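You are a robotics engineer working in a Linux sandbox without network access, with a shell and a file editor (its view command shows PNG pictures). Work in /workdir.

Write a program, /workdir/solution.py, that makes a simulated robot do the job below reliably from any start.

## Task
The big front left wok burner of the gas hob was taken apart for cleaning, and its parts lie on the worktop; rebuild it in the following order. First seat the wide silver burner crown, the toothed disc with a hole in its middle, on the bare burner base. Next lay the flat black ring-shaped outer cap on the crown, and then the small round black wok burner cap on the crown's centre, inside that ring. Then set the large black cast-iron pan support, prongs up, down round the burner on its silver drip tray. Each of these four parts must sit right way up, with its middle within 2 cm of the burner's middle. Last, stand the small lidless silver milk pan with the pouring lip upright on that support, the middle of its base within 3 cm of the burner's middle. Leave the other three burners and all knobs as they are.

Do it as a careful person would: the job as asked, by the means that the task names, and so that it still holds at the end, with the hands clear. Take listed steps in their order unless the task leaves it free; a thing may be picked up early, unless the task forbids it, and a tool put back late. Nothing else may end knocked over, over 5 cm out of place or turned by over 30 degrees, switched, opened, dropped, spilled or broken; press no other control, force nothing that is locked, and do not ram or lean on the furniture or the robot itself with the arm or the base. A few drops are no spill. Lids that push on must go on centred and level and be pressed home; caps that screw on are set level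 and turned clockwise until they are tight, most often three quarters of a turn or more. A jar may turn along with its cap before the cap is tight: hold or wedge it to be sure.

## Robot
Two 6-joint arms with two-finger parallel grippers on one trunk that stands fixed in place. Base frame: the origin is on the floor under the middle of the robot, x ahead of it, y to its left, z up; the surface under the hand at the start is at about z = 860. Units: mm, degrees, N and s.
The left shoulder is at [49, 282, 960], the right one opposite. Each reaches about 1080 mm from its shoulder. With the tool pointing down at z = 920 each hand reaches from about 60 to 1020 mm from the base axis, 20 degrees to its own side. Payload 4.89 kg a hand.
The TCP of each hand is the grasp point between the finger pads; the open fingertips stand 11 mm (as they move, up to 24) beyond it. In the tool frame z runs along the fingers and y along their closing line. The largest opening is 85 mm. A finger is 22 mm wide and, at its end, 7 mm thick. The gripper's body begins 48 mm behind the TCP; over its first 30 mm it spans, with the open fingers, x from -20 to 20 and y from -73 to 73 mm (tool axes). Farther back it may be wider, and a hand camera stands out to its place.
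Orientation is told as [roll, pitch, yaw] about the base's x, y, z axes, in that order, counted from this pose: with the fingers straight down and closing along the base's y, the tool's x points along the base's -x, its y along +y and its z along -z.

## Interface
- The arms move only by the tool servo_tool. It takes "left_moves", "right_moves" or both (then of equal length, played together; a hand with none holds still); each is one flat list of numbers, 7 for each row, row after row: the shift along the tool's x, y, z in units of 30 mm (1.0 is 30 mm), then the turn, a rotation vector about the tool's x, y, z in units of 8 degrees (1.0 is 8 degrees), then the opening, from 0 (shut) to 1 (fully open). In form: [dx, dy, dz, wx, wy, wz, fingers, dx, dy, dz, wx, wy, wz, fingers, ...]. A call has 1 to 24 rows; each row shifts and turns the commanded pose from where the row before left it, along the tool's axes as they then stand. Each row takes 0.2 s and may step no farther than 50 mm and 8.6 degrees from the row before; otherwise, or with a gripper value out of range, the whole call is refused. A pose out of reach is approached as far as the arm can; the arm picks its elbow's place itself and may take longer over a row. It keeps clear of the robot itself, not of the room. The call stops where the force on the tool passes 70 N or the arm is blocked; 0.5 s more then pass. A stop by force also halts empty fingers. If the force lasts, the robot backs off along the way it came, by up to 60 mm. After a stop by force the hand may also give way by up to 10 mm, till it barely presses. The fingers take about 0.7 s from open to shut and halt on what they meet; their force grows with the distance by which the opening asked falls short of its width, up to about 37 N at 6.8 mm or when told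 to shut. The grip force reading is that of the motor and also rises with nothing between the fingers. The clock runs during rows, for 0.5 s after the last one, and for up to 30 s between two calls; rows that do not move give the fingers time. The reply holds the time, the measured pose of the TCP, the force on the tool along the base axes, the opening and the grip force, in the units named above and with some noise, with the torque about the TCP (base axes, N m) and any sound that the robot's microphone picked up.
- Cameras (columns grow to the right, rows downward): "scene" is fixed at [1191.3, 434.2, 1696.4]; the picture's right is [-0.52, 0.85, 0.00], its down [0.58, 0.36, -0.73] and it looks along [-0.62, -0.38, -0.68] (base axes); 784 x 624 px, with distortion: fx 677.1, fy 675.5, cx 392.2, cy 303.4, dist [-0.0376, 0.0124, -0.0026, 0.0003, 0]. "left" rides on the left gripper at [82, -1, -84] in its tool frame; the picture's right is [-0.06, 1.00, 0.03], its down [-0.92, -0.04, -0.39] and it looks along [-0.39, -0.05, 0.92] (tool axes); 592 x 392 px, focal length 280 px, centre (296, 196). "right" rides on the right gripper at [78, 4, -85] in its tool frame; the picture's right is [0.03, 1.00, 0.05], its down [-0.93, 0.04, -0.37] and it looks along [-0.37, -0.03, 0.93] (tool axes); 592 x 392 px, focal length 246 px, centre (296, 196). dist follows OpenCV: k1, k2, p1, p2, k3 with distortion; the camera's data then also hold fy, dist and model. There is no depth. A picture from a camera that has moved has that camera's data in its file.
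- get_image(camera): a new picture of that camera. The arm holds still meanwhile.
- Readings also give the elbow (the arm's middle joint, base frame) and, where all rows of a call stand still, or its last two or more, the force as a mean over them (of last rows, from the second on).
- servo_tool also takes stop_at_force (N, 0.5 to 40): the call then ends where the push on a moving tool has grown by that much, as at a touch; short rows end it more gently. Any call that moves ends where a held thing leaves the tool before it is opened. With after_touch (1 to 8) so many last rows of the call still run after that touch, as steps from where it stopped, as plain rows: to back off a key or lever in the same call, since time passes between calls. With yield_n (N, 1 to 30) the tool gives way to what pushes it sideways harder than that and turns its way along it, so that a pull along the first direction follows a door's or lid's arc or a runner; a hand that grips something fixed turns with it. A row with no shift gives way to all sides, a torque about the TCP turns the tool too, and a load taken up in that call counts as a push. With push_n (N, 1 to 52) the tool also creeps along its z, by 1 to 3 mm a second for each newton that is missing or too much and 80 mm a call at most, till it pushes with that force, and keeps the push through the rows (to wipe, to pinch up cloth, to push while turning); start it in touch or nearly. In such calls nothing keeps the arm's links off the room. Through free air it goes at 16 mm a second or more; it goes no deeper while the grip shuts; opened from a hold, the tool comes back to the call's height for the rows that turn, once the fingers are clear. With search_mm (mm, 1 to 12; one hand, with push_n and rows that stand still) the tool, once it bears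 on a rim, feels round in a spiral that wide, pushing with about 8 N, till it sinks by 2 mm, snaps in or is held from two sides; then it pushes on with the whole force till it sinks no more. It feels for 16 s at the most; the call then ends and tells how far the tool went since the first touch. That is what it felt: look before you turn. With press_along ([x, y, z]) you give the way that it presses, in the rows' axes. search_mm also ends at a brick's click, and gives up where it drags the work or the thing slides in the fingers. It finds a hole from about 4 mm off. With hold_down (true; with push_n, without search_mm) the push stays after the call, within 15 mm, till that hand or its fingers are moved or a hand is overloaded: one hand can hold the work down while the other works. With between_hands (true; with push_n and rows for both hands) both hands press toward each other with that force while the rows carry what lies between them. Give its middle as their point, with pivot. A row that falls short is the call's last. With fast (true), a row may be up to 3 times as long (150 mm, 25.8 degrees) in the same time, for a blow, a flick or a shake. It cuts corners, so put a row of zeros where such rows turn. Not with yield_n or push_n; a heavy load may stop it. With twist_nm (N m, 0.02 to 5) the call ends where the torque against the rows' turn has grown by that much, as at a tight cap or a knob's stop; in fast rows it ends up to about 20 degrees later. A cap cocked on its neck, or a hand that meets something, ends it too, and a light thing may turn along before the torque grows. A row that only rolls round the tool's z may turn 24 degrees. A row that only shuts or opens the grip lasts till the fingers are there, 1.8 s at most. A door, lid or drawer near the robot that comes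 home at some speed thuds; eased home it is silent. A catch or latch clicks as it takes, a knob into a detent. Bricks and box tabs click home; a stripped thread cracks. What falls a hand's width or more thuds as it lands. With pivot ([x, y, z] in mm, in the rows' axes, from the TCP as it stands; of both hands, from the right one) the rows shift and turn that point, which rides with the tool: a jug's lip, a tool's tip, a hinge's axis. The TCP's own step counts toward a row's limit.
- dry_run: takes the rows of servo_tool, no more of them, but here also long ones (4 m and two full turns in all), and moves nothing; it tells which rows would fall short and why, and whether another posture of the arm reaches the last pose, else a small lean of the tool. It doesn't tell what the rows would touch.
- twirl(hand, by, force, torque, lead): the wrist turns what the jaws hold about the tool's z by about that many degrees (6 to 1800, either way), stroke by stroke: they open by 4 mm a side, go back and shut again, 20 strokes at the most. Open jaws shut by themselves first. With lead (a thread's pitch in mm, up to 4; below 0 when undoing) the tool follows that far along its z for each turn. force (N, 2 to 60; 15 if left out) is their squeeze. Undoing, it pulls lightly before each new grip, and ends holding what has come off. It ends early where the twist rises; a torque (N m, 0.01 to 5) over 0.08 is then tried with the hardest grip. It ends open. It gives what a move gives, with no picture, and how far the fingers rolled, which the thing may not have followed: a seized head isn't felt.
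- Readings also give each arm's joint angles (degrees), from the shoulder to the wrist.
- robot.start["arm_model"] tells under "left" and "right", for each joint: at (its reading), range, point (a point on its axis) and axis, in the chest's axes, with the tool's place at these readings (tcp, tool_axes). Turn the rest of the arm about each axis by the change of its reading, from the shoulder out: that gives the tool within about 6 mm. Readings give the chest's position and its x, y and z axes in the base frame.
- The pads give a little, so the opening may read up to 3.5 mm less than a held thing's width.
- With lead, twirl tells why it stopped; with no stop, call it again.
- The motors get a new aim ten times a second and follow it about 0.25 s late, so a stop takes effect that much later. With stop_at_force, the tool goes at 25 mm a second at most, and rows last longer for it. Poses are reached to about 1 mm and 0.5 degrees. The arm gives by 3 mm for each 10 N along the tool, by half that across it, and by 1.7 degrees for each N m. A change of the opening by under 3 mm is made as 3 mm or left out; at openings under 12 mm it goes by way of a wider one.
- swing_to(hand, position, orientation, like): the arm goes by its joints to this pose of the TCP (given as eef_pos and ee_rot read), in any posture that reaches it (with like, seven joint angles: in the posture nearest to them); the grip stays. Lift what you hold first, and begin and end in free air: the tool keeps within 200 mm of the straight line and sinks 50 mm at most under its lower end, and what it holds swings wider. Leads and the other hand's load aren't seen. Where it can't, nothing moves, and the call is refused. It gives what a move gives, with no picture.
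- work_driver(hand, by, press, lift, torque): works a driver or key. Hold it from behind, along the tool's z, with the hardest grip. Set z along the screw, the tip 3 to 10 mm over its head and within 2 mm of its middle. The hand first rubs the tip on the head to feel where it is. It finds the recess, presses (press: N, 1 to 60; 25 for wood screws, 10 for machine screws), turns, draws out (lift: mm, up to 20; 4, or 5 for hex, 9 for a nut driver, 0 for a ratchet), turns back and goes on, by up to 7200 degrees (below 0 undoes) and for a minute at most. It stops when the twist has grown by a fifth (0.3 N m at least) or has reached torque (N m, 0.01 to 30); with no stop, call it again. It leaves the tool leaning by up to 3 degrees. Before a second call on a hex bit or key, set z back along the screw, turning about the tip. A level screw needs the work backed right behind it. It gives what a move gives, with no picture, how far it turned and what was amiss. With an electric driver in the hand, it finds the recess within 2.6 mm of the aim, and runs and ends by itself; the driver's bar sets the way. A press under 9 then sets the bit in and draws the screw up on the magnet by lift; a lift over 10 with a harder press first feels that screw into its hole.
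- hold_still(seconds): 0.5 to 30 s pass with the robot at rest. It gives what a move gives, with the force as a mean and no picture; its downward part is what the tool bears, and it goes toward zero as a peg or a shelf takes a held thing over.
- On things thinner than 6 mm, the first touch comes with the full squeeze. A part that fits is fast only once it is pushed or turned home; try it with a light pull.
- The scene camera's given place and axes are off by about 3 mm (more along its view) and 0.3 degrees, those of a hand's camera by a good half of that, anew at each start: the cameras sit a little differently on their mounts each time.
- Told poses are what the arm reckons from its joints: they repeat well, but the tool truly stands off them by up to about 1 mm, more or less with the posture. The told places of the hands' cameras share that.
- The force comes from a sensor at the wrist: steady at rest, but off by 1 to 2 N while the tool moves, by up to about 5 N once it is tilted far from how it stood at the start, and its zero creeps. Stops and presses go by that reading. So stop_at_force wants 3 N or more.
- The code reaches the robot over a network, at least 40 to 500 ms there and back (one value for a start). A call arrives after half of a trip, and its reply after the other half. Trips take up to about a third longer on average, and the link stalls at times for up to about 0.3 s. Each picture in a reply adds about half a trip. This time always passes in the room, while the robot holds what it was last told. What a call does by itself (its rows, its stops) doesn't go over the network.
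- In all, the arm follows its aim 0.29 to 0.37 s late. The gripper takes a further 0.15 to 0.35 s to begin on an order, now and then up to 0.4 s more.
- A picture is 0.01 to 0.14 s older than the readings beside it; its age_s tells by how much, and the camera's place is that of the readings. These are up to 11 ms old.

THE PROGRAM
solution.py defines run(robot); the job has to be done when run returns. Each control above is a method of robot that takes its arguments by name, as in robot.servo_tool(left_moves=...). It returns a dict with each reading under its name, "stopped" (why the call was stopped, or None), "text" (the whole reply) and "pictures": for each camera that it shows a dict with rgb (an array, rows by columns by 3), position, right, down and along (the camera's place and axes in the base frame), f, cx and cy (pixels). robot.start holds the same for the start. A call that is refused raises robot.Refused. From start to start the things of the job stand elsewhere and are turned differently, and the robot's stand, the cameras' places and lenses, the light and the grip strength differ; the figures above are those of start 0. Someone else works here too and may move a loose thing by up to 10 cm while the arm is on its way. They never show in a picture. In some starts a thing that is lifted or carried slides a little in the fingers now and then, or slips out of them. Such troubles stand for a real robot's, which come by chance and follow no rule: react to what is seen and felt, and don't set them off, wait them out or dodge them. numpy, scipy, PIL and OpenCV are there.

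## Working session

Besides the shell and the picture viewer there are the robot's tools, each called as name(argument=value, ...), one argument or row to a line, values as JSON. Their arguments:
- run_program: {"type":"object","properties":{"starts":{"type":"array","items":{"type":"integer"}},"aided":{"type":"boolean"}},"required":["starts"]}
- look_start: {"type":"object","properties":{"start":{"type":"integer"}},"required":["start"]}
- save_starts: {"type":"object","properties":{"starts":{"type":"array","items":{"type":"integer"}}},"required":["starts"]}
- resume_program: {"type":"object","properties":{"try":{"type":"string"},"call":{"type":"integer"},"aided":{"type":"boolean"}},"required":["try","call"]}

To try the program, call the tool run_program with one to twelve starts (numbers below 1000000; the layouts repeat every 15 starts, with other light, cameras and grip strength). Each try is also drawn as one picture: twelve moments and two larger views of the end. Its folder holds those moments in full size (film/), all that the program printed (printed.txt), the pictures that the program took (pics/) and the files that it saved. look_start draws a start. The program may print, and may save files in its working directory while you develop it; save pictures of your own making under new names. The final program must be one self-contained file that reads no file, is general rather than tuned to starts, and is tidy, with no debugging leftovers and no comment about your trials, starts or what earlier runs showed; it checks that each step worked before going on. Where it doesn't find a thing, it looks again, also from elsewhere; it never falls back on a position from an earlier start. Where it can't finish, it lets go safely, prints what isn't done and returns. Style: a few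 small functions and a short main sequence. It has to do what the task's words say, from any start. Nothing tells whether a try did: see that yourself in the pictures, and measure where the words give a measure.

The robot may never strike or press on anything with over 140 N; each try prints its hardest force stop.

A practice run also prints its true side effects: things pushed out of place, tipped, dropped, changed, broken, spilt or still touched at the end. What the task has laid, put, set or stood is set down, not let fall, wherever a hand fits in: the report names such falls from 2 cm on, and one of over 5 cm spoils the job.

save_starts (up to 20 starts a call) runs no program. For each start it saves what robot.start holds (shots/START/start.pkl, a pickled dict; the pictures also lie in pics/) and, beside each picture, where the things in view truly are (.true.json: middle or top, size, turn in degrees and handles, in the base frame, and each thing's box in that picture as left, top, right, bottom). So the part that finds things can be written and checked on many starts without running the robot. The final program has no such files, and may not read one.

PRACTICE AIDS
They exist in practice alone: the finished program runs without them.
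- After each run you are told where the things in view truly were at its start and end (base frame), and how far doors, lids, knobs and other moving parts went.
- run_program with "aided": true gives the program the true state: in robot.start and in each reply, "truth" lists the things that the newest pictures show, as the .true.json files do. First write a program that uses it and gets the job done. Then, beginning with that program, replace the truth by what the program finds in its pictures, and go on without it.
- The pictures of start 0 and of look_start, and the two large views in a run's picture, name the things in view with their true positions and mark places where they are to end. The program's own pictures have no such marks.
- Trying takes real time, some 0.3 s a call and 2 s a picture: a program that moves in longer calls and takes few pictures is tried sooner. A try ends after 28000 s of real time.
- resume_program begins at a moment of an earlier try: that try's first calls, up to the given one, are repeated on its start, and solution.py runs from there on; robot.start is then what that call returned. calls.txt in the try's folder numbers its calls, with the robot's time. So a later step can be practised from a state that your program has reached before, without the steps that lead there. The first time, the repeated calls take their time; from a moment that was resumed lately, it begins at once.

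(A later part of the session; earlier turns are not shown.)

View /tmp/a.png

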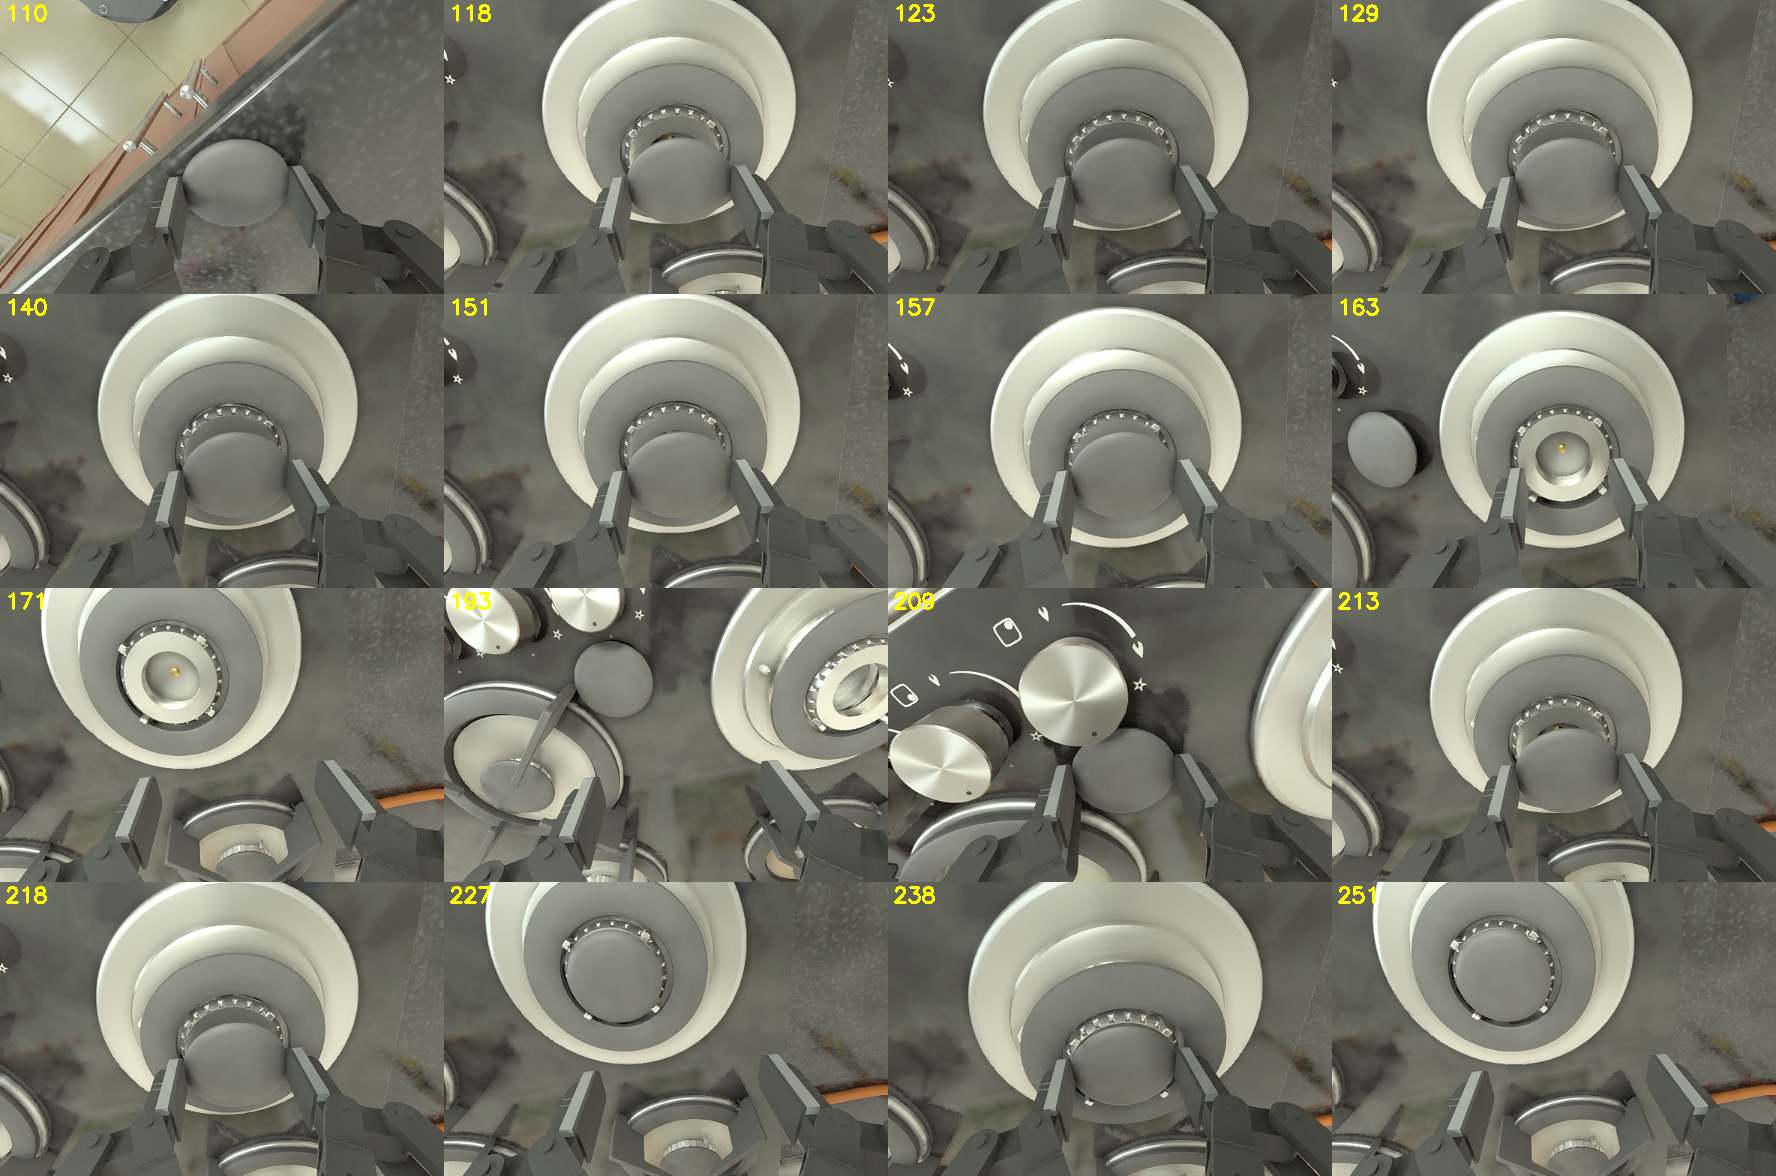

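View /tmp/b.png

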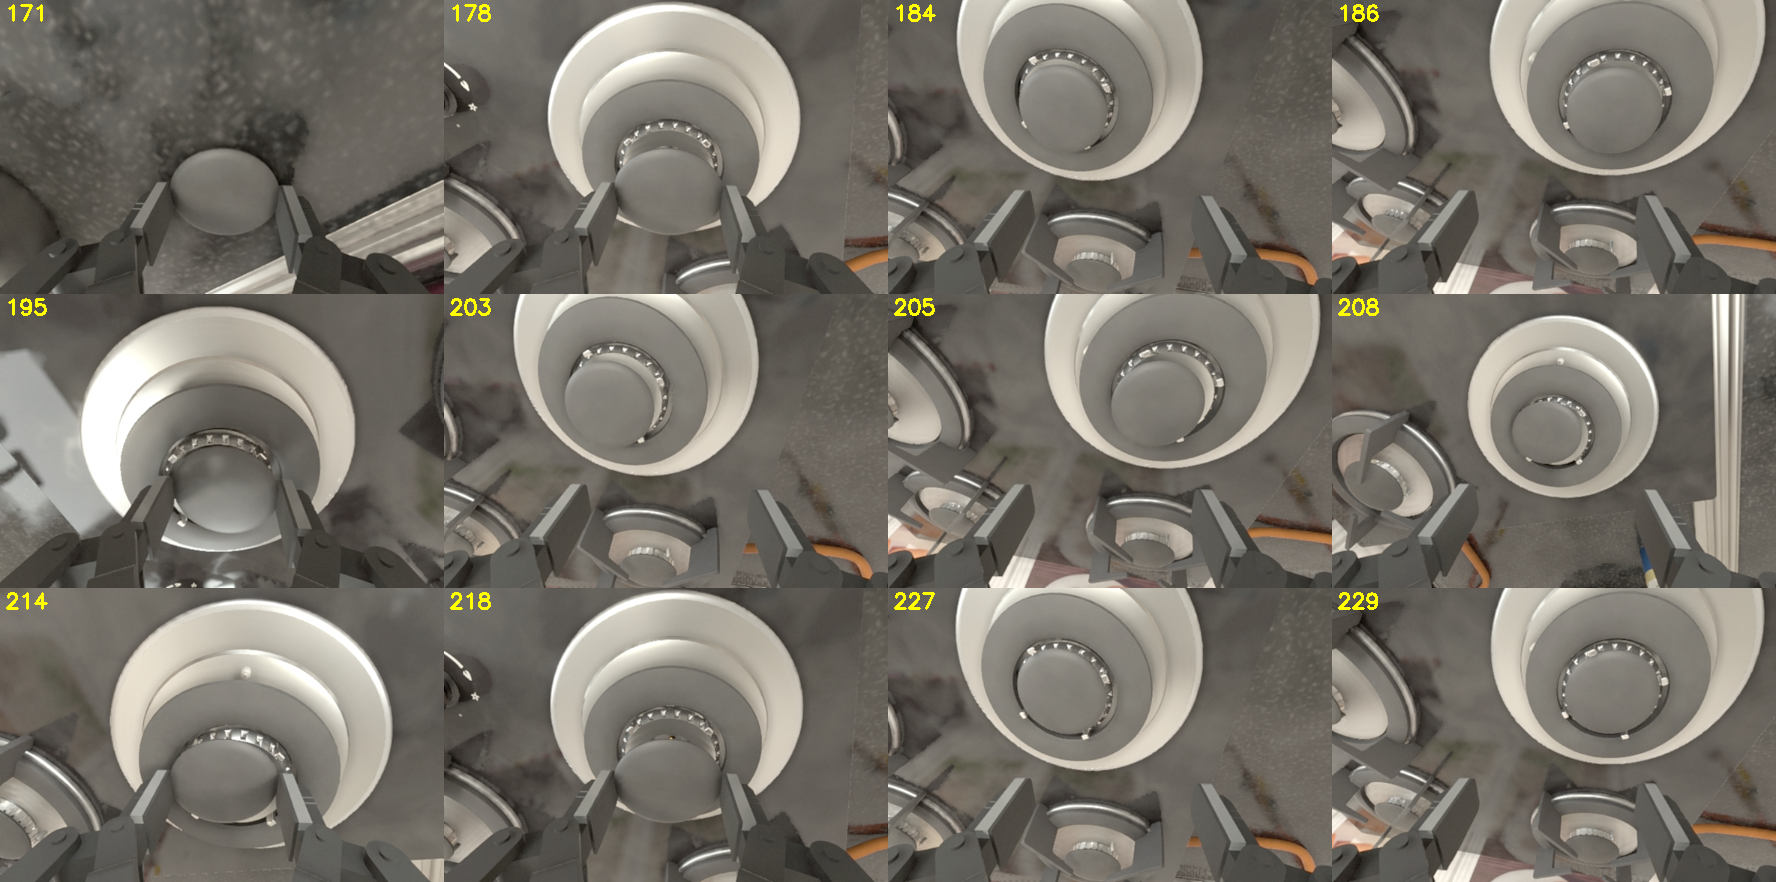

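View /tmp/c.png

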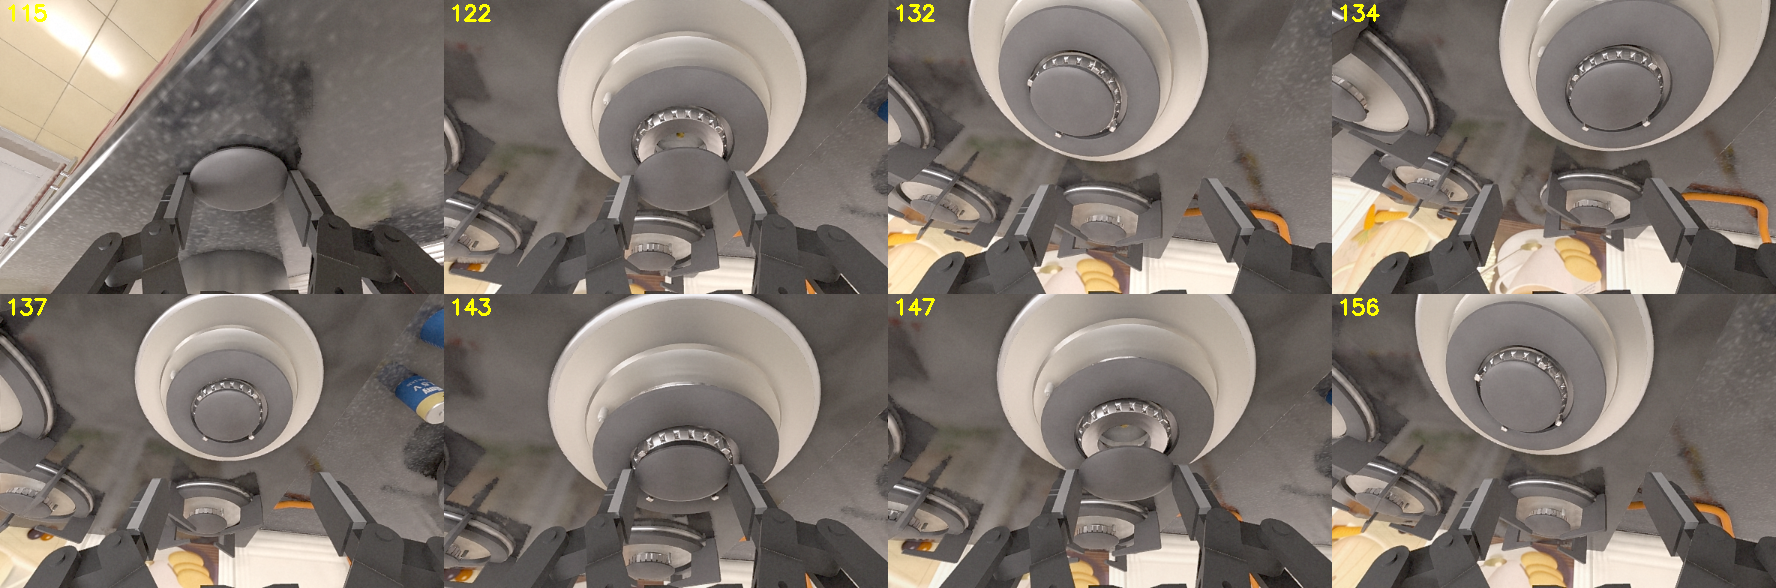

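```bash
cd /workdir/dev && cat dbg.py mk.sh lg.sh replay.py unaided.py
```

```text
# ======== development wrapper
import json as _json, time as _time
np.set_printoptions(precision=1, suppress=True, linewidth=200)
_S = dict(n=0, truth={}, t=0)
_TN = {'crown':('wok burner crown',14.2),'ring cap':('ring-shaped outer burner cap',2.1),'centre cap':('wok burner cap',4.5),'pan support':('large pan support',27.8),'milk pan':('milk pan',49.2),'burner base':('wok burner base',0)}
def _log(*a):
    with open('log.txt', 'a') as f: print('%5.0f' % _S['t'], *a, file=f)
def _p(p): return None if p is None else '%s tilt %.1f yaw %.0f size %.3f' % (p.point, p.tilt, bearing(p.axes[:, 0]), p.size)
def _true(part):
    t = _S['truth'].get(_TN[part.name][0])
    if not t: return ''
    c = np.array(t.get('centre', t.get('top'))) - UP * _TN[part.name][1]
    if part is PAN: c += -heading(t['yaw']) * 76 + heading(t['yaw'] + 90) * 3
    return '| TRUE %s tilt %s yaw %s' % (c, t.get('tilt'), t.get('yaw'))
class _R:
    def __init__(s, r): s.r = r
    def __getattr__(s, k): return getattr(s.r, k)
    def swing_to(s, **k):
        try: return s.r.swing_to(**k)
        except s.r.Refused as e: _log('     refused', e); raise
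    def get_image(s, camera):
        r = s.r.get_image(camera=camera); _S['pic'] = r['pictures'][camera]
        t = r.get('truth') or []; t = t['things'] if isinstance(t, dict) else t
        _S['truth'] = {x['name']: x for x in t}; return r
def _wrap(owner, name, after):
    f = globals()[name] if owner is None else getattr(owner, name)
    def g(*a, **k):
        _S['fits'] = [] if name.startswith('measure') else _S.get('fits', [])
        r = f(*a, **k); after(r, *a, **k); return r
    if owner is None: globals()[name] = g
    else: setattr(owner, name, g)
def _look(v, h):
    _S['n'] += 1; v.n = _S['n']
    np.savez_compressed('v%03d.npz' % v.n, meta=_json.dumps(dict(tag='', side=h.side, truth=list(_S['truth'].values()), gap=float(h.read('finger_gap')))), tcp=h.pose.point, axes=h.pose.axes, eye=v.eye, **_S['pic'])
def _send(ok, h, rows, **k):
    _S['t'] = h.state['time_s']
    if 'like' in k: _log('     swing', h.side, ok, h.pose.point, h.read('joint angles'), 'gap', h.read('finger_gap'))
    if not ok: _log('     stop', (h.state['stopped'] or ' ' * 11 + 'REFUSED')[11:75], h.pose.point, 'F', h.read('ft_force'), 'gap', h.read('finger_gap'))
def _go(ok, h, goal, *a, **k):
    e = h.pose.point - goal.point
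    if ok and np.linalg.norm(e) > 2.5: _log('     SHORT', e)
    if h.pose.tilt < 125: _log('     side', h.side, ok, e, turn_vector(h.pose.axes.T @ goal.axes), h.read('joint angles'), 'gap', h.read('finger_gap'), h.read('ft_force'))
    if k.get('step') == 1.2: _log('     slow end - aim', e, 'F', h.read('ft_force'))
def _rec(kind, **k):
    with open('cases.jsonl', 'a') as f: print(_json.dumps(dict(kind=kind, **{a: ([b.point.tolist(), b.axes.tolist(), b.size] if isinstance(b, Pose) else b) for a, b in k.items()})), file=f)
_sh = lambda n: ' '.join('%.2f' % s for s in _S['fits'][-n:])
_wrap(Hand, 'look', _look); _wrap(Hand, 'send', _send); _wrap(Hand, 'go', _go)
def _fit(r, views, edges, guess, doubt, *a):
    _S['fits'].append(r[1])
    if doubt == (3, 0.5, 0.5, 0): _log('   pre v%d' % views[0].n, r[0].point - guess.point, '%.2f' % r[1])
_wrap(None, 'fit', _fit); _wrap(None, 'likeliest', lambda r, f: _S.update(share=r[1]))
_wrap(None, 'sightings', lambda r, v, part, h: (_log(' sighted v%d' % v[0].n, part.name, *[p.point.round() for p in r[:5]]), _rec('sight', views=[x.n for x in v], part=part.name, heights=list(h))))
_wrap(None, 'measure', lambda r, v, part, g, **k: (_log(' measure v%d' % v[0].n, part.name, _p(r), 'sh %.2f' % _S['share'], _true(part)), _rec('measure', views=[x.n for x in v], part=part.name, guess=g, result=r, **k)))
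_wrap(None, 'measure_held', lambda r, v, part, tool, held: (_log('   held v%d' % v.n, _p(r and tool @ r), 'slid', r and r.point - held.point, r and turn_vector(r.axes @ held.axes.T), 'sh', _sh(4), _true(part)), _rec('held', views=[v.n], part=part.name, tool=tool, held=held, result=r)))
_wrap(Job, 'plan', lambda r, j, part, s, g: _log(' plan', part.name, r and (r.hand.side, 'sides %.0f %.0f lean %.0f twist %.0f' % (bearing(r.start.axes[:, 0]), bearing(r.goal.axes[:, 0]), 180 - r.grip.tilt, bearing(r.grip.axes[:, 1]) - 90)), 'goal', g.point))
_wrap(Job, 'take', lambda r, j, part, p: _log('   take', bool(r), 'gap', p.hand.read('finger_gap'), 'N', p.hand.read('finger_force'), 'off', p.hand.pose.point - (p.start @ p.grip).point))
_wrap(Job, 'is_seated', lambda r, j, part, p: across(p.point - j.seat(part).point) < 40 and _log('SEATED' if r else 'NOT SEATED', part.name, p.point - j.seat(part).point, 'tilt %.1f' % p.tilt))
Part.__repr__ = lambda s: s.name
_run = run
def run(robot):
    _run(_R(robot)); print('end', _S['t'], 's,', _S['n'], 'pictures')
#!/bin/sh
cd /workdir && cat dev/main.py dev/dbg.py > solution.py && python -c "import solution"
grep -v "sighted\|slow end\|SHORT" /workdir/runs/$1*/log.txt | cut -c1-175 | sed 's/the force on the tool changed by as much as w*//; s/ size [0-9.]*//'
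"""rebuilds an unaided run's views (needs save_starts of that start)"""
import pickle,glob,numpy as np,main as m
from unaided import *
def load(run):
    run=glob.glob(f'../runs/{run}')[0]; st=pickle.load(open(f"../shots/{run.split('start')[1]}/start.pkl",'rb'))
    class R: start=st
    job=m.Job(R); mounts={}; errs={'left':[],'right':[]}
    for h in job.hands:
        c=st['pictures'][h.side]; mounts[h.side]=h.pose.inverse()@m.Pose(c['position'],np.array([c['right'],c['down'],c['along']]).T)
    for n,*_ in listing(run)[:11]:
        c=pic(run,n); v=m.View(c); tool=m.Pose(v.eye,v.axes.T)@mounts[c['side']].inverse()
        seen=m.fit([v],m.FINGERS,tool,(4,0,0,0),(12,8,5,3,2,1.5))[0]; errs[c['side']].append((tool.point-seen.point)@tool.axes)
    def V(*ns):
        sides=[pic(run,n)['side'] for n in ns]
        return [view(run,n,mounts[s],np.median(errs[s],0)) for n,s in zip(ns,sides)]
    return run,job,V,errs
"""views from an unaided run's pics/ (tool pose derived from the start's camera mount)"""
import json,glob,re,numpy as np,main as m
from PIL import Image
np.set_printoptions(precision=1,suppress=True,linewidth=200)
def pic(run,n):
    f=glob.glob(f'{run}/pics/{n:03d}_*.png'); f=[x for x in f if 'scene' not in x][0]
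    c=json.load(open(f[:-4]+'.json')); c['rgb']=np.array(Image.open(f).convert('RGB')); c['side']=f[:-4].split('_')[-1]; return c
def view(run,n,mount,err=np.zeros(3)):
    c=pic(run,n); v=m.View(c); cam=m.Pose(v.eye,v.axes.T); tool=cam@mount.inverse()
    v.eye=v.eye+tool.axes@err; v.hide_fingers(tool,85); return v
def mount_of(npz):
    from data import loadv
    c=loadv(npz); tool=m.Pose(c['tcp'],c['axes']); cam=m.Pose(c['position'],np.array([c['right'],c['down'],c['along']]).T)
    return tool.inverse()@cam,(c['eye']-c['position'])@tool.axes
def listing(run):
    g=[l.split() for l in open(run+'/calls.txt') if 'get_image' in l]
    fs=[f for f in sorted(glob.glob(run+'/pics/*.json')) if '/000_' not in f]
    return [(int(f.split('/')[-1][:3]),int(c[0]),float(c[1]),f.split('_')[-1][0],json.load(open(f))['position']) for f,c in zip(fs,g)]
```

```bash
cd /workdir && sh dev/mk.sh
```

```text
(no output)
```

run_program(
  starts=[45003,45005,45010],
  aided=true,
)

```text
start 45003: the program ran to its end; ended at 288 s after 169 calls; force stops 0; side effects: none; picture: runs/051_start45003/film.png
truly, at the start (base frame, mm): wok burner crown middle [591.0, 361.0, 871.0], turned -157.0 degrees; wok burner base top [853.0, 287.0, 927.0], turned -83.0 degrees; ring-shaped outer burner cap middle [621.0, 49.0, 859.0], turned -152.0 degrees; wok burner head top [591.0, 361.0, 877.0], turned -157.0 degrees; wok burner cap middle [439.0, 66.0, 861.0], turned 54.0 degrees; large pan support middle [512.0, 537.0, 885.0], turned 99.0 degrees; wok burner drip tray top [853.0, 287.0, 915.0], turned -83.0 degrees; milk pan middle [565.0, -426.0, 906.0], turned -70.0 degrees; wok burner top [512.0, 537.0, 912.0], turned 100.0 degrees; battery middle [734.0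, 469.0, 888.0], turned -112.0 degrees; battery middle [775.0, 580.0, 888.0], turned -88.0 degrees; back left burner knob middle [789.0, 55.0, 936.0], turned to 0.0 degrees (shut 0.0, open 180.0); back right burner knob middle [796.0, -6.0, 936.0], turned to 0.0 degrees (shut 0.0, open 180.0); wok burner knob middle [782.0, 115.0, 936.0], turned to 0.0 degrees (shut 0.0, open 180.0); sponge middle [410.0, 793.0, 873.0]; back left burner knob top middle [789.0, 55.0, 923.0], slid to -0.0 (shut 0.0, open 3.0)
truly, at the end (base frame, mm): wok burner crown middle [853.0, 288.0, 941.0], turned -141.0 degrees; wok burner base top [853.0, 287.0, 927.0], turned -83.0 degrees; ring-shaped outer burner cap middle [854.0, 288.0, 946.0], turned -122.0 degrees; wok burner head top [853.0, 288.0, 947.0], turned -141.0 degrees; large pan support middle [854.0, 286.0, 943.0], turned 45.0 degrees; milk pan middle [815.0, 223.0, 1020.0], turned -120.0 degrees; wok burner top [854.0, 286.0, 970.0], turned 46.0 degrees; measuring jug middle [620.0, -738.0, 929.0], turned -60.0 degrees; sponge middle [410.0, 793.0, 873.0]
truly, parts that move: back left burner knob turns from 0 (shut) to 180 (open) degrees: 0 at the start, 0 to 0 on the way, 0 at the end; back right burner knob turns from 0 (shut) to 180 (open) degrees: 0 at the start, 0 to 0 on the way, 0 at the end; wok burner knob turns from 0 (shut) to 180 (open) degrees: 0 at the start, 0 to 0 on the way, 0 at the end; back left burner knob top slides from 0 (shut) to 3 (open) mm: -0 at the start, -0 to -0 on the way, -0 at the end; back right burner knob top slides from 0 (shut) to 3 (open) mm: -0 at the start, -0 to -0 on the way, -0 at the end; wok burner knob top slides from 0 (shut) to 3 (open) mm: -0 at the start, -0 to -0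 on the way, -0 at the end; small burner knob turns from 0 (shut) to 180 (open) degrees: 0 at the start, 0 to 0 on the way, 0 at the end; small burner knob top slides from 0 (shut) to 3 (open) mm: -0 at the start, -0 to -0 on the way, -0 at the end
end 288.1 s, 45 pictures

start 45005: the program ran to its end; ended at 684 s after 351 calls; force stops 0; side effects: none; picture: runs/051_start45005/film.png
truly, at the start (base frame, mm): wok burner crown middle [541.0, 110.0, 882.0], turned -30.0 degrees; wok burner base top [877.0, 96.0, 937.0], turned -93.0 degrees; ring-shaped outer burner cap middle [565.0, -89.0, 869.0], turned 75.0 degrees; wok burner head top [541.0, 110.0, 887.0], turned -30.0 degrees; wok burner cap middle [592.0, -283.0, 872.0], turned -67.0 degrees; large pan support middle [537.0, 311.0, 895.0], turned 2.0 degrees; wok burner drip tray top [877.0, 96.0, 925.0], turned -93.0 degrees; milk pan middle [457.0, -500.0, 917.0], turned -111.0 degrees; wok burner top [537.0, 311.0, 923.0], turned 3.0 degrees; small burner knob middle [770.0, -244.0, 946.0], turned to 0.0 degrees (shut 0.0, open 180.0); back right burner knob middle [773.0, -183.0, 946.0], turned to 0.0 degrees (shut 0.0, open 180.0); small burner knob top middle [770.0, -244.0, 933.0], slid to -0.0 (shut 0.0, open 3.0); back right burner knob top middle [773.0, -183.0, 933.0], slid to -0.0 (shut 0.0, open 3.0); back left burner knob middle [776.0, -122.0, 946.0], turned to 0.0 degrees (shut 0.0, open 180.0); back left burner knob top middle [776.0, -122.0, 933.0], slid to -0.0 (shut 0.0, open 3.0); wok burner knob middle [779.0, -61.0, 946.0], turned to 0.0 degrees (shut 0.0, open 180.0)
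truly, at the end (base frame, mm): ring-shaped outer burner cap middle [876.0, 97.0, 957.0], turned -62.0 degrees; wok burner head top [877.0, 96.0, 957.0], turned 54.0 degrees; large pan support middle [879.0, 97.0, 953.0], turned -35.0 degrees; milk pan middle [864.0, 23.0, 1030.0], turned -99.0 degrees; wok burner top [879.0, 97.0, 981.0], turned -34.0 degrees; sponge middle [495.0, 621.0, 884.0]; measuring jug middle [455.0, -801.0, 940.0], turned -127.0 degrees
truly, parts that move: small burner knob turns from 0 (shut) to 180 (open) degrees: 0 at the start, 0 to 0 on the way, 0 at the end; back right burner knob turns from 0 (shut) to 180 (open) degrees: 0 at the start, 0 to 0 on the way, 0 at the end; small burner knob top slides from 0 (shut) to 3 (open) mm: -0 at the start, -0 to -0 on the way, -0 at the end; back right burner knob top slides from 0 (shut) to 3 (open) mm: -0 at the start, -0 to -0 on the way, -0 at the end; back left burner knob turns from 0 (shut) to 180 (open) degrees: 0 at the start, 0 to 0 on the way, 0 at the end; back left burner knob top slides from 0 (shut) to 3 (open) mm: -0 at the start, -0 to -0 on the way, -0 at the end; wok burner knob turns from 0 (shut) to 180 (open) degrees: 0 at the start, 0 to 0 on the way, 0 at the end; wok burner knob top slides from 0 (shut) to 3 (open) mm: -0 at the start, -0 to -0 on the way, -0 at the end
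end 683.4 s, 101 pictures

start 45010: the program ran to its end; ended at 321 s after 168 calls; force stops 0; side effects: none; picture: runs/051_start45010/film.png
truly, at the start (base frame, mm): wok burner crown middle [577.0, 17.0, 879.0], turned 112.0 degrees; wok burner base top [909.0, 54.0, 935.0], turned -95.0 degrees; ring-shaped outer burner cap middle [584.0, -138.0, 867.0], turned 96.0 degrees; wok burner head top [577.0, 17.0, 885.0], turned 112.0 degrees; wok burner cap middle [469.0, -322.0, 869.0], turned -156.0 degrees; large pan support middle [658.0, 369.0, 893.0], turned -10.0 degrees; wok burner drip tray top [909.0, 54.0, 923.0], turned -95.0 degrees; milk pan middle [597.0, -529.0, 914.0], turned -80.0 degrees; wok burner top [658.0, 369.0, 920.0], turned -9.0 degrees; small burner knob middle [787.0, -281.0, 944.0], turned to 0.0 degrees (shut 0.0, open 180.0); battery middle [827.0, 274.0, 896.0], turned -133.0 degrees; small burner knob top middle [787.0, -281.0, 931.0], slid to -0.0 (shut 0.0, open 3.0); back right burner knob middle [793.0, -221.0, 944.0], turned to 0.0 degrees (shut 0.0, open 180.0); back right burner knob top middle [793.0, -221.0, 931.0], slid to -0.0 (shut 0.0, open 3.0); battery drawer middle [824.0, 74.0, 881.0], slid to 0.0 (shut 0.0, open 82.0); back left burner knob middle [798.0, -160.0, 944.0], turned to 0.0 degrees (shut 0.0, open 180.0)
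truly, at the end (base frame, mm): wok burner crown middle [908.0, 53.0, 949.0], turned 143.0 degrees; wok burner base top [909.0, 54.0, 935.0], turned -95.0 degrees; ring-shaped outer burner cap middle [908.0, 53.0, 954.0], turned 124.0 degrees; wok burner head top [908.0, 53.0, 955.0], turned 143.0 degrees; large pan support middle [908.0, 53.0, 951.0], turned 35.0 degrees; milk pan middle [894.0, -21.0, 1028.0], turned -100.0 degrees; wok burner top [908.0, 53.0, 978.0], turned 36.0 degrees; sponge middle [643.0, 600.0, 881.0]
truly, parts that move: small burner knob turns from 0 (shut) to 180 (open) degrees: 0 at the start, 0 to 0 on the way, 0 at the end; small burner knob top slides from 0 (shut) to 3 (open) mm: -0 at the start, -0 to -0 on the way, -0 at the end; back right burner knob turns from 0 (shut) to 180 (open) degrees: 0 at the start, 0 to 0 on the way, -0 at the end; back right burner knob top slides from 0 (shut) to 3 (open) mm: -0 at the start, -0 to -0 on the way, -0 at the end; battery drawer slides from 0 (shut) to 82 (open) mm: 0 at the start, 0 to 0 on the way, 0 at the end; back left burner knob turns from 0 (shut) to 180 (open) degrees: 0 at the start, 0 to 0 on the way, 0 at the end; back left burner knob top slides from 0 (shut) to 3 (open) mm: -0 at the start, -0 to -0 on the way, -0 at the end; wok burner knob turns from 0 (shut) to 180 (open) degrees: 0 at the start, 0 to 0 on the way, 0 at the end
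end 320.6 s, 44 pictures
```

```bash
cd /workdir/dev; cmp ../solution.py main.py; for s in 45003 45010; do echo == $s; sh lg.sh 051_start$s | sed -n '/measure.*centre cap/,/SEATED centre cap/p' | head -30; done; echo == 45005; sh lg.sh 051_start45005 | cut -c1-165 | head -150
```

```text
== 45003
  138  measure v25 centre cap [439.4  66.6 855.8] tilt 0.8 yaw -0 sh 0.99 | TRUE [439.   66.  856.5] tilt 0 yaw 54.0
  138  plan centre cap ('left', 'sides -120 -90 lean 0 twist 90') goal [853.9 287.4 945.9]
  142    pre v27 [-0.6 -0.4  0.3] 0.99
  151    held v28 [438.8  67.1 856.3] tilt 0.5 yaw -120 slid [0.9 0.6 0.1] [-0.8  0.1  0. ] sh 0.95 0.95 0.95 0.95 | TRUE [439.   67.  856.5] tilt 0 yaw 53.0
  151    take True gap 59.5 N 82.5 off [-0.1 -0.2  0.6]
  162    held v29 [853.8 288.4 970.2] tilt 1.7 yaw -90 slid [-0.5 -0.2 -0.8] [-1.  -0.5  0. ] sh 0.73 0.76 0.67 0.63 | TRUE [854.  288.  970.5] tilt 0 yaw 83.0
  168      stop row 12 (left hand):  [854.4 288.  970.2] F [ 0.4 -0.2  1.6] gap 59.5
  175  measure v30 centre cap [854.1 287.8 945.9] tilt 2.3 yaw -90 sh 0.78 | TRUE [854.  288.  946.5] tilt 0 yaw 83.0
  175  measure v30 ring cap [853.8 287.9 943.1] tilt 0.6 yaw -90 sh 0.85 | TRUE [854.  288.  943.9] tilt 0 yaw -122.0
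  175 SEATED centre cap [ 0.3  0.1 -0. ] tilt 2.3
== 45010
  153  measure v24 centre cap [ 468.  -321.   865.1] tilt 0.7 yaw -0 sh 0.96 | TRUE [ 469.  -322.   864.5] tilt 0 yaw -156.0
  153  plan centre cap ('left', 'sides -135 -100 lean 15 twist 90') goal [908.1  51.9 955.3]
  164    pre v26 [ 1.1 -0.8  0.5] 0.97
  173    held v27 [ 468.5 -321.4  866.2] tilt 0.6 yaw -135 slid [ 0.4 -0.2 -1.2] [ 0.3 -0.4 -0.1] sh 0.86 0.93 0.93 0.83 | TRUE [ 469.  -322.   864.5] tilt 0 yaw -1
  173    take True gap 59.9 N 53.7 off [ 1.2 -0.8 -0. ]
  185    held v28 [908.8  52.3 980.5] tilt 0.9 yaw -100 slid [-0.5  0.   0.2] [ 0.1 -0.2 -0. ] sh 0.84 0.85 0.86 0.70 | TRUE [909.   52.  979.5] tilt 0 yaw -121.0
  191      stop row 11 (left hand):  [906.5  52.  979.9] F [0.3 1.1 1.7] gap 59.9
  199  measure v29 centre cap [907.8  51.8 955.5] tilt 1.0 yaw -100 sh 0.79 | TRUE [908.   52.  954.5] tilt 0 yaw -121.0
  199  measure v29 ring cap [907.4  52.4 952.7] tilt 0.6 yaw 90 sh 0.72 | TRUE [908.   53.  951.9] tilt 0 yaw 124.0
  199 SEATED centre cap [-0.3 -0.4  0.2] tilt 1.0
== 45005
   33  measure v8 burner base [877.4  96.8 937.7] tilt 0.6 yaw 0 sh 0.88 | TRUE [877.  96. 937.] tilt None yaw -93.0
   41  measure v10 crown [541.6 110.1 867.9] tilt 0.3 yaw 64 sh 0.90 | TRUE [541.  110.  867.8] tilt 0 yaw -30.0
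   41  plan crown ('left', 'sides 64 150 lean 0 twist -90') goal [877.4  96.8 937.7]
   52    pre v12 [-0.2 -0.1 -0.2] 0.90
   61    take False gap 25.1 N 0.1 off [-0.8 -0.2 -0.1]
   68  measure v13 crown None sh 0.20 | TRUE [575.   30.  867.8] tilt 0 yaw -27.0
  103  measure v22 crown [575.5  30.3 867. ] tilt 0.4 yaw 158 sh 0.88 | TRUE [575.   30.  867.8] tilt 0 yaw -27.0
  110  measure v24 burner base [877.3  96.7 937.9] tilt 0.8 yaw 0 sh 0.88 | TRUE [877.  96. 937.] tilt None yaw -93.0
  110  plan crown ('left', 'sides 68 150 lean 0 twist -90') goal [877.3  96.7 937.9]
  121    pre v26 [-0.4  0.   0.4] 0.90
  130    held v27 [576.6  31.1 867. ] tilt 0.2 yaw 67 slid [-0.9  1.5  0.5] [-0.1  0.4  0.8] sh 0.75 0.66 0.63 0.70 | TRUE [576.   31.  867.8] tilt 0 yaw -27.0
  130    take True gap 40.0 N 28.6 off [-0.6 -0.1  0.6]
  142    held v28 [877.1  98.2 981.8] tilt 0.4 yaw 152 slid [-0.2 -0.3 -0.1] [-0.  0. -2.] sh 0.75 0.76 0.74 0.76 | TRUE [877.   98.  982.8] tilt 0 yaw 56.0
  150      stop row 14 (left hand):  [845.5 114.  967.4] F [0.1 0.5 1. ] gap 39.7
  160  measure v29 crown [876.9  96.3 937.2] tilt 0.6 yaw -122 sh 0.75 | TRUE [876.   96.  937.8] tilt 0 yaw 54.0
  160 SEATED crown [-0.3 -0.3 -0.7] tilt 0.6
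  172  measure v31 ring cap [564.1 -89.  867.6] tilt 0.4 yaw -0 sh 0.96 | TRUE [565.  -89.  866.9] tilt 0 yaw 75.0
  172  plan ring cap ('left', 'sides -135 -170 lean 0 twist 90') goal [876.9  96.3 954.3]
  184    pre v33 [ 1.1 -0.5 -0.4] 0.85
  192      stop row 13 (left hand):  [ 531.3 -122.6  889.7] F [-0.3  0.3  0. ] gap 42.1
  195    held v34 [564.4 -89.6 867.8] tilt 0.1 yaw -135 slid [ 0.1 -0.3 -0.9] [-0.  -0.2  0. ] sh 0.75 0.76 0.53 0.74 | TRUE [564.  -90.  867.9] tilt 0 yaw 75.0
  195    take True gap 25.7 N 29.1 off [ 0.4 -0.4 -0.7]
  202      stop row 5 (left hand): the held thing left the tool; the commanded p [ 590.3    8.7 1018.1] F [-0.6  0.9 -1.1] gap 11.9
  216  measure v35 ring cap None sh 0.18 | TRUE [630.   14.  869.9] tilt 2 yaw 40.0
  247  measure v44 ring cap [630.6  14.  869.6] tilt 2.1 yaw -0 sh 0.96 | TRUE [630.   14.  869.9] tilt 2 yaw 40.0
  252  measure v46 crown [876.6  96.3 937.3] tilt 0.5 yaw -32 sh 0.75 | TRUE [876.   96.  937.8] tilt 0 yaw 54.0
  252 SEATED crown [-0.7 -0.3 -0.7] tilt 0.5
  252  plan ring cap ('left', 'sides -60 -170 lean 0 twist 90') goal [876.6  96.3 954.3]
  262    pre v48 [-0.   0.2  0.3] 0.92
  272    held v49 [630.3  15.  869.9] tilt 2.3 yaw -60 slid [-0.6 -0.6 -3. ] [ 0.5 -0.3  0. ] sh 0.88 0.88 0.86 0.57 | TRUE [630.   15.  869.9] tilt 2 yaw 39.0
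  272    take True gap 24.3 N 29.4 off [-0.7  1.1 -3.2]
  276      stop row 2 (left hand): the held thing left the tool; the commanded p [652.8 -26.8 930.2] F [-0.5  0.8 -0.7] gap 12.7
  283  measure v50 ring cap [636.9  12.8 869.9] tilt 2.1 yaw -60 sh 0.93 | TRUE [636.   13.  869.9] tilt 3 yaw 39.0
  283  plan ring cap ('left', 'sides -75 -170 lean 0 twist 90') goal [876.6  96.3 954.3]
  288    pre v52 [0.2 0.2 0.1] 0.86
  298    held v53 [635.9  14.  869.9] tilt 2.6 yaw -75 slid [ 0.2 -0.4 -3. ] [ 0.1 -0.6  0. ] sh 0.82 0.59 0.83 0.83 | TRUE [635.   14.  869.9] tilt 3 yaw 39.0
  298    take True gap 25.1 N 28.5 off [-0.9  1.7 -3. ]
  310    held v54 [876.3  97.1 984.8] tilt 0.9 yaw -170 slid [ 0.4 -0.2  0.2] [1.1 0.8 0. ] sh 0.74 0.54 0.52 0.76 | TRUE [876.   97.  984.9] tilt 1 yaw -61.0
  317      stop row 13 (left hand):  [829.8  87.5 985. ] F [-0.5  0.3  0.8] gap 23.5
  327  measure v55 ring cap [875.4  97.4 954.9] tilt 0.5 yaw -170 sh 0.79 | TRUE [876.   97.  954.9] tilt 0 yaw -62.0
  327 SEATED ring cap [-1.7  0.6  0.5] tilt 0.5
  338  measure v57 centre cap [ 591.  -282.3  867.7] tilt 0.9 yaw -0 sh 0.94 | TRUE [ 592.  -283.   867.5] tilt 0 yaw -67.0
  338  plan centre cap ('left', 'sides 45 100 lean 5 twist -90') goal [877.1  96.8 957.4]
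  349    pre v59 [ 0.8 -0.7 -0.1] 0.94
  359    held v60 [ 592.1 -282.7  867.8] tilt 0.4 yaw 45 slid [-0.1  0.1  0.2] [-0.  -0.5  0. ] sh 0.96 0.95 0.78 0.95 | TRUE [ 592.  -283.   867.5] tilt 1 yaw -67.
  359    take True gap 59.9 N 28.9 off [ 0.9 -0.4  0.4]
  370      stop row 10 (left hand): the held thing left the tool; the commanded  [ 875.8   95.8 1004.8] F [-0.7  1.  -0.4] gap 48.1
  377  measure v61 centre cap None sh 0.64 | TRUE [844.   91.  961.5] tilt 8 yaw -20.0
  411  measure v70 centre cap [845.2  91.5 961.4] tilt 7.6 yaw -0 sh 0.80 | TRUE [844.   91.  961.5] tilt 8 yaw -20.0
  411 NOT SEATED centre cap [-31.9  -5.3   4. ] tilt 7.6
  411  plan centre cap ('left', 'sides -165 -140 lean 5 twist 90') goal [ 591.  -282.3  867.7]
  420    pre v72 [-0.  -0.1  0.1] 0.82
  429    held v73 [845.3  90.8 961.4] tilt 7.7 yaw -165 slid [-0.9  0.2  0.2] [-0.1 -0.8  0. ] sh 0.85 0.84 0.69 0.83 | TRUE [844.   91.  961.5] tilt 8 yaw -20.0
  429    take True gap 59.9 N 29.0 off [-0.3  0.1  0.1]
  440    held v74 [ 589.4 -282.1  982.9] tilt 0.3 yaw -140 slid [ 0.5 -0.1 -0.8] [-0.1  1.   0. ] sh 0.92 0.88 0.89 0.90 | TRUE [ 590.  -283.   981.5] tilt 0 yaw 5.
  453      stop row 15 (left hand):  [ 589.9 -282.   889.7] F [-0.5  0.   0.4] gap 59.9
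  469  measure v75 centre cap [ 589.8 -282.   867.7] tilt 0.4 yaw -140 sh 0.94 | TRUE [ 590.  -283.   867.5] tilt 0 yaw 5.0
  479  measure v77 ring cap [875.2  97.3 954.9] tilt 0.6 yaw -170 sh 0.83 | TRUE [876.   97.  954.9] tilt 0 yaw -62.0
  479 SEATED ring cap [-1.9  0.5  0.6] tilt 0.6
  479  plan centre cap ('left', 'sides 40 100 lean 5 twist -90') goal [877.1  96.8 957.4]
  485    pre v79 [ 0.4 -0.5  0.4] 0.96
  495    held v80 [ 590.3 -282.6  868.2] tilt 0.7 yaw 40 slid [ 0.1  0.4 -0.4] [ 0.4 -0.4 -0. ] sh 0.96 0.96 0.95 0.75 | TRUE [ 590.  -283.   867.5] tilt 0 yaw 4.0
  495    take True gap 59.9 N 28.9 off [ 0.3 -0.9  0.2]
  498      stop row 2 (left hand): the held thing left the tool; the commanded p [ 589.1 -281.3  925.1] F [-0.2  0.1 -0.4] gap 48.3
  513  measure v81 centre cap [ 592.3 -282.7  868. ] tilt 0.3 yaw 40 sh 0.94 | TRUE [ 593.  -283.   867.5] tilt 0 yaw 8.0
  513  plan centre cap ('left', 'sides 40 100 lean 5 twist -90') goal [877.1  96.8 957.4]
  525    pre v83 [ 0.7 -0.4  0.1] 0.95
  534    held v84 [ 593.2 -282.7  868.3] tilt 0.2 yaw 40 slid [-0.1  0.3 -0.4] [-0.3 -0.1  0. ] sh 0.95 0.95 0.95 0.66 | TRUE [ 593.  -283.   867.5] tilt 0 yaw 8.0
  534    take True gap 59.9 N 28.4 off [ 0.6 -0.1 -0.1]
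  546    held v85 [877.2  98.  982.6] tilt 0.6 yaw 100 slid [-0.   0.   0.2] [-0.4 -0.   0. ] sh 0.83 0.76 0.81 0.82 | TRUE [877.   98.  981.5] tilt 1 yaw 67.0
  553      stop row 12 (left hand):  [876.3  96.1 981.1] F [-0.1  0.6  1. ] gap 59.9
  561  measure v86 centre cap [877.2  96.7 958. ] tilt 0.4 yaw 100 sh 0.82 | TRUE [877.   96.  957.5] tilt 0 yaw 68.0
  561  measure v86 ring cap [875.5  97.4 954.7] tilt 0.5 yaw -170 sh 0.75 | TRUE [876.   97.  954.9] tilt 0 yaw -62.0
  561 SEATED centre cap [-0.1 -0.1  0.7] tilt 0.4
  568  measure v88 pan support [537.8 311.4 867.7] tilt 0.1 yaw 137 sh 0.82 | TRUE [537.  311.  867.2] tilt 0 yaw 2.0
  568  plan pan support ('left', 'sides -133 -170 lean 0 twist 90') goal [877.3  96.7 925.2]
  573    pre v90 [ 0.1 -0.7  0.2] 0.70
  582    held v91 [537.  310.7 868. ] tilt 0.2 yaw -133 slid [-0.2 -0.4 -0.5] [-0.1  0.3  0.1] sh 0.62 0.35 0.53 0.40 | TRUE [537.  311.  867.2] tilt 0 yaw 2.0
  582    take True gap 58.1 N 29.4 off [-0.5 -0.3 -0.3]
  593    held v92 [872.7  95.7 981.7] tilt 3.7 yaw -170 slid [-0.1 -3.7  8.3] [3.9 0.1 0.1] sh 0.60 0.38 0.43 0.54 | TRUE [875.   96.  981.2] tilt 4 yaw -35.0
  602      stop row 13 (left hand):  [800.4  83.6 989. ] F [ 0.   0.1 -3. ] gap 58.3
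  613  measure v93 pan support [878.9  97.  926.2] tilt 0.3 yaw -170 sh 0.73 | TRUE [879.   97.  925.2] tilt 0 yaw -35.0
  613  measure v93 ring cap [875.4  97.6 955.7] tilt 0.4 yaw -170 sh 0.80 | TRUE [876.   97.  954.9] tilt 0 yaw -62.0
  613 SEATED pan support [1.6 0.3 1. ] tilt 0.3
  624  measure v95 milk pan [ 487.7 -431.2  867.7] tilt 0.7 yaw -111 sh 0.79 | TRUE [ 487.  -430.1  867.8] tilt 0 yaw -111.0
  624  plan milk pan ('right', 'sides -111 -100 lean 38 twist 0') goal [878.9  97.  981. ]
  630    pre v97 [-1.1  0.9  0.3] 0.87
  640    held v98 [ 485.5 -430.2  868. ] tilt 0.3 yaw -111 slid [ 0.4 -0.1 -0.5] [0.  0.2 0. ] sh 0.92 0.82 0.93 0.50 | TRUE [ 486.  -430.1  866.8] tilt 0 yaw -111.
  640    take True gap 24.8 N 29.1 off [-1.5  1.1  0. ]
  654    held v99 [ 878.1   96.4 1014. ] tilt 1.0 yaw -100 slid [-3.2 -0.2  2.8] [-0.2 -1.2 -0. ] sh 0.80 0.86 0.61 0.60 | TRUE [ 879.2   96.3 1014.8] tilt 0 yaw -1
  662      stop row 13 (right hand): [ 861.8   -7.1 1046.2] F [-2.5  3.  -1.2] gap 24.8
  678  measure v100 milk pan [880.7  96.2 981.1] tilt 0.3 yaw -98 sh 0.70 | TRUE [878.9  97.6 980.8] tilt 0 yaw -99.0
  678 SEATED milk pan [ 1.8 -0.8  0.1] tilt 0.3cmp: EOF on ‘main.py’ after byte 40165, line 779
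```

save_starts(
  starts=[45003,45010,45012],
)

```text
shots/45003: start.pkl, pics/000_scene.true.json, pics/000_right.true.json, pics/000_left.true.json
shots/45010: start.pkl, pics/000_scene.true.json, pics/000_right.true.json, pics/000_left.true.json
shots/45012: start.pkl, pics/000_scene.true.json, pics/000_right.true.json, pics/000_left.true.json
```

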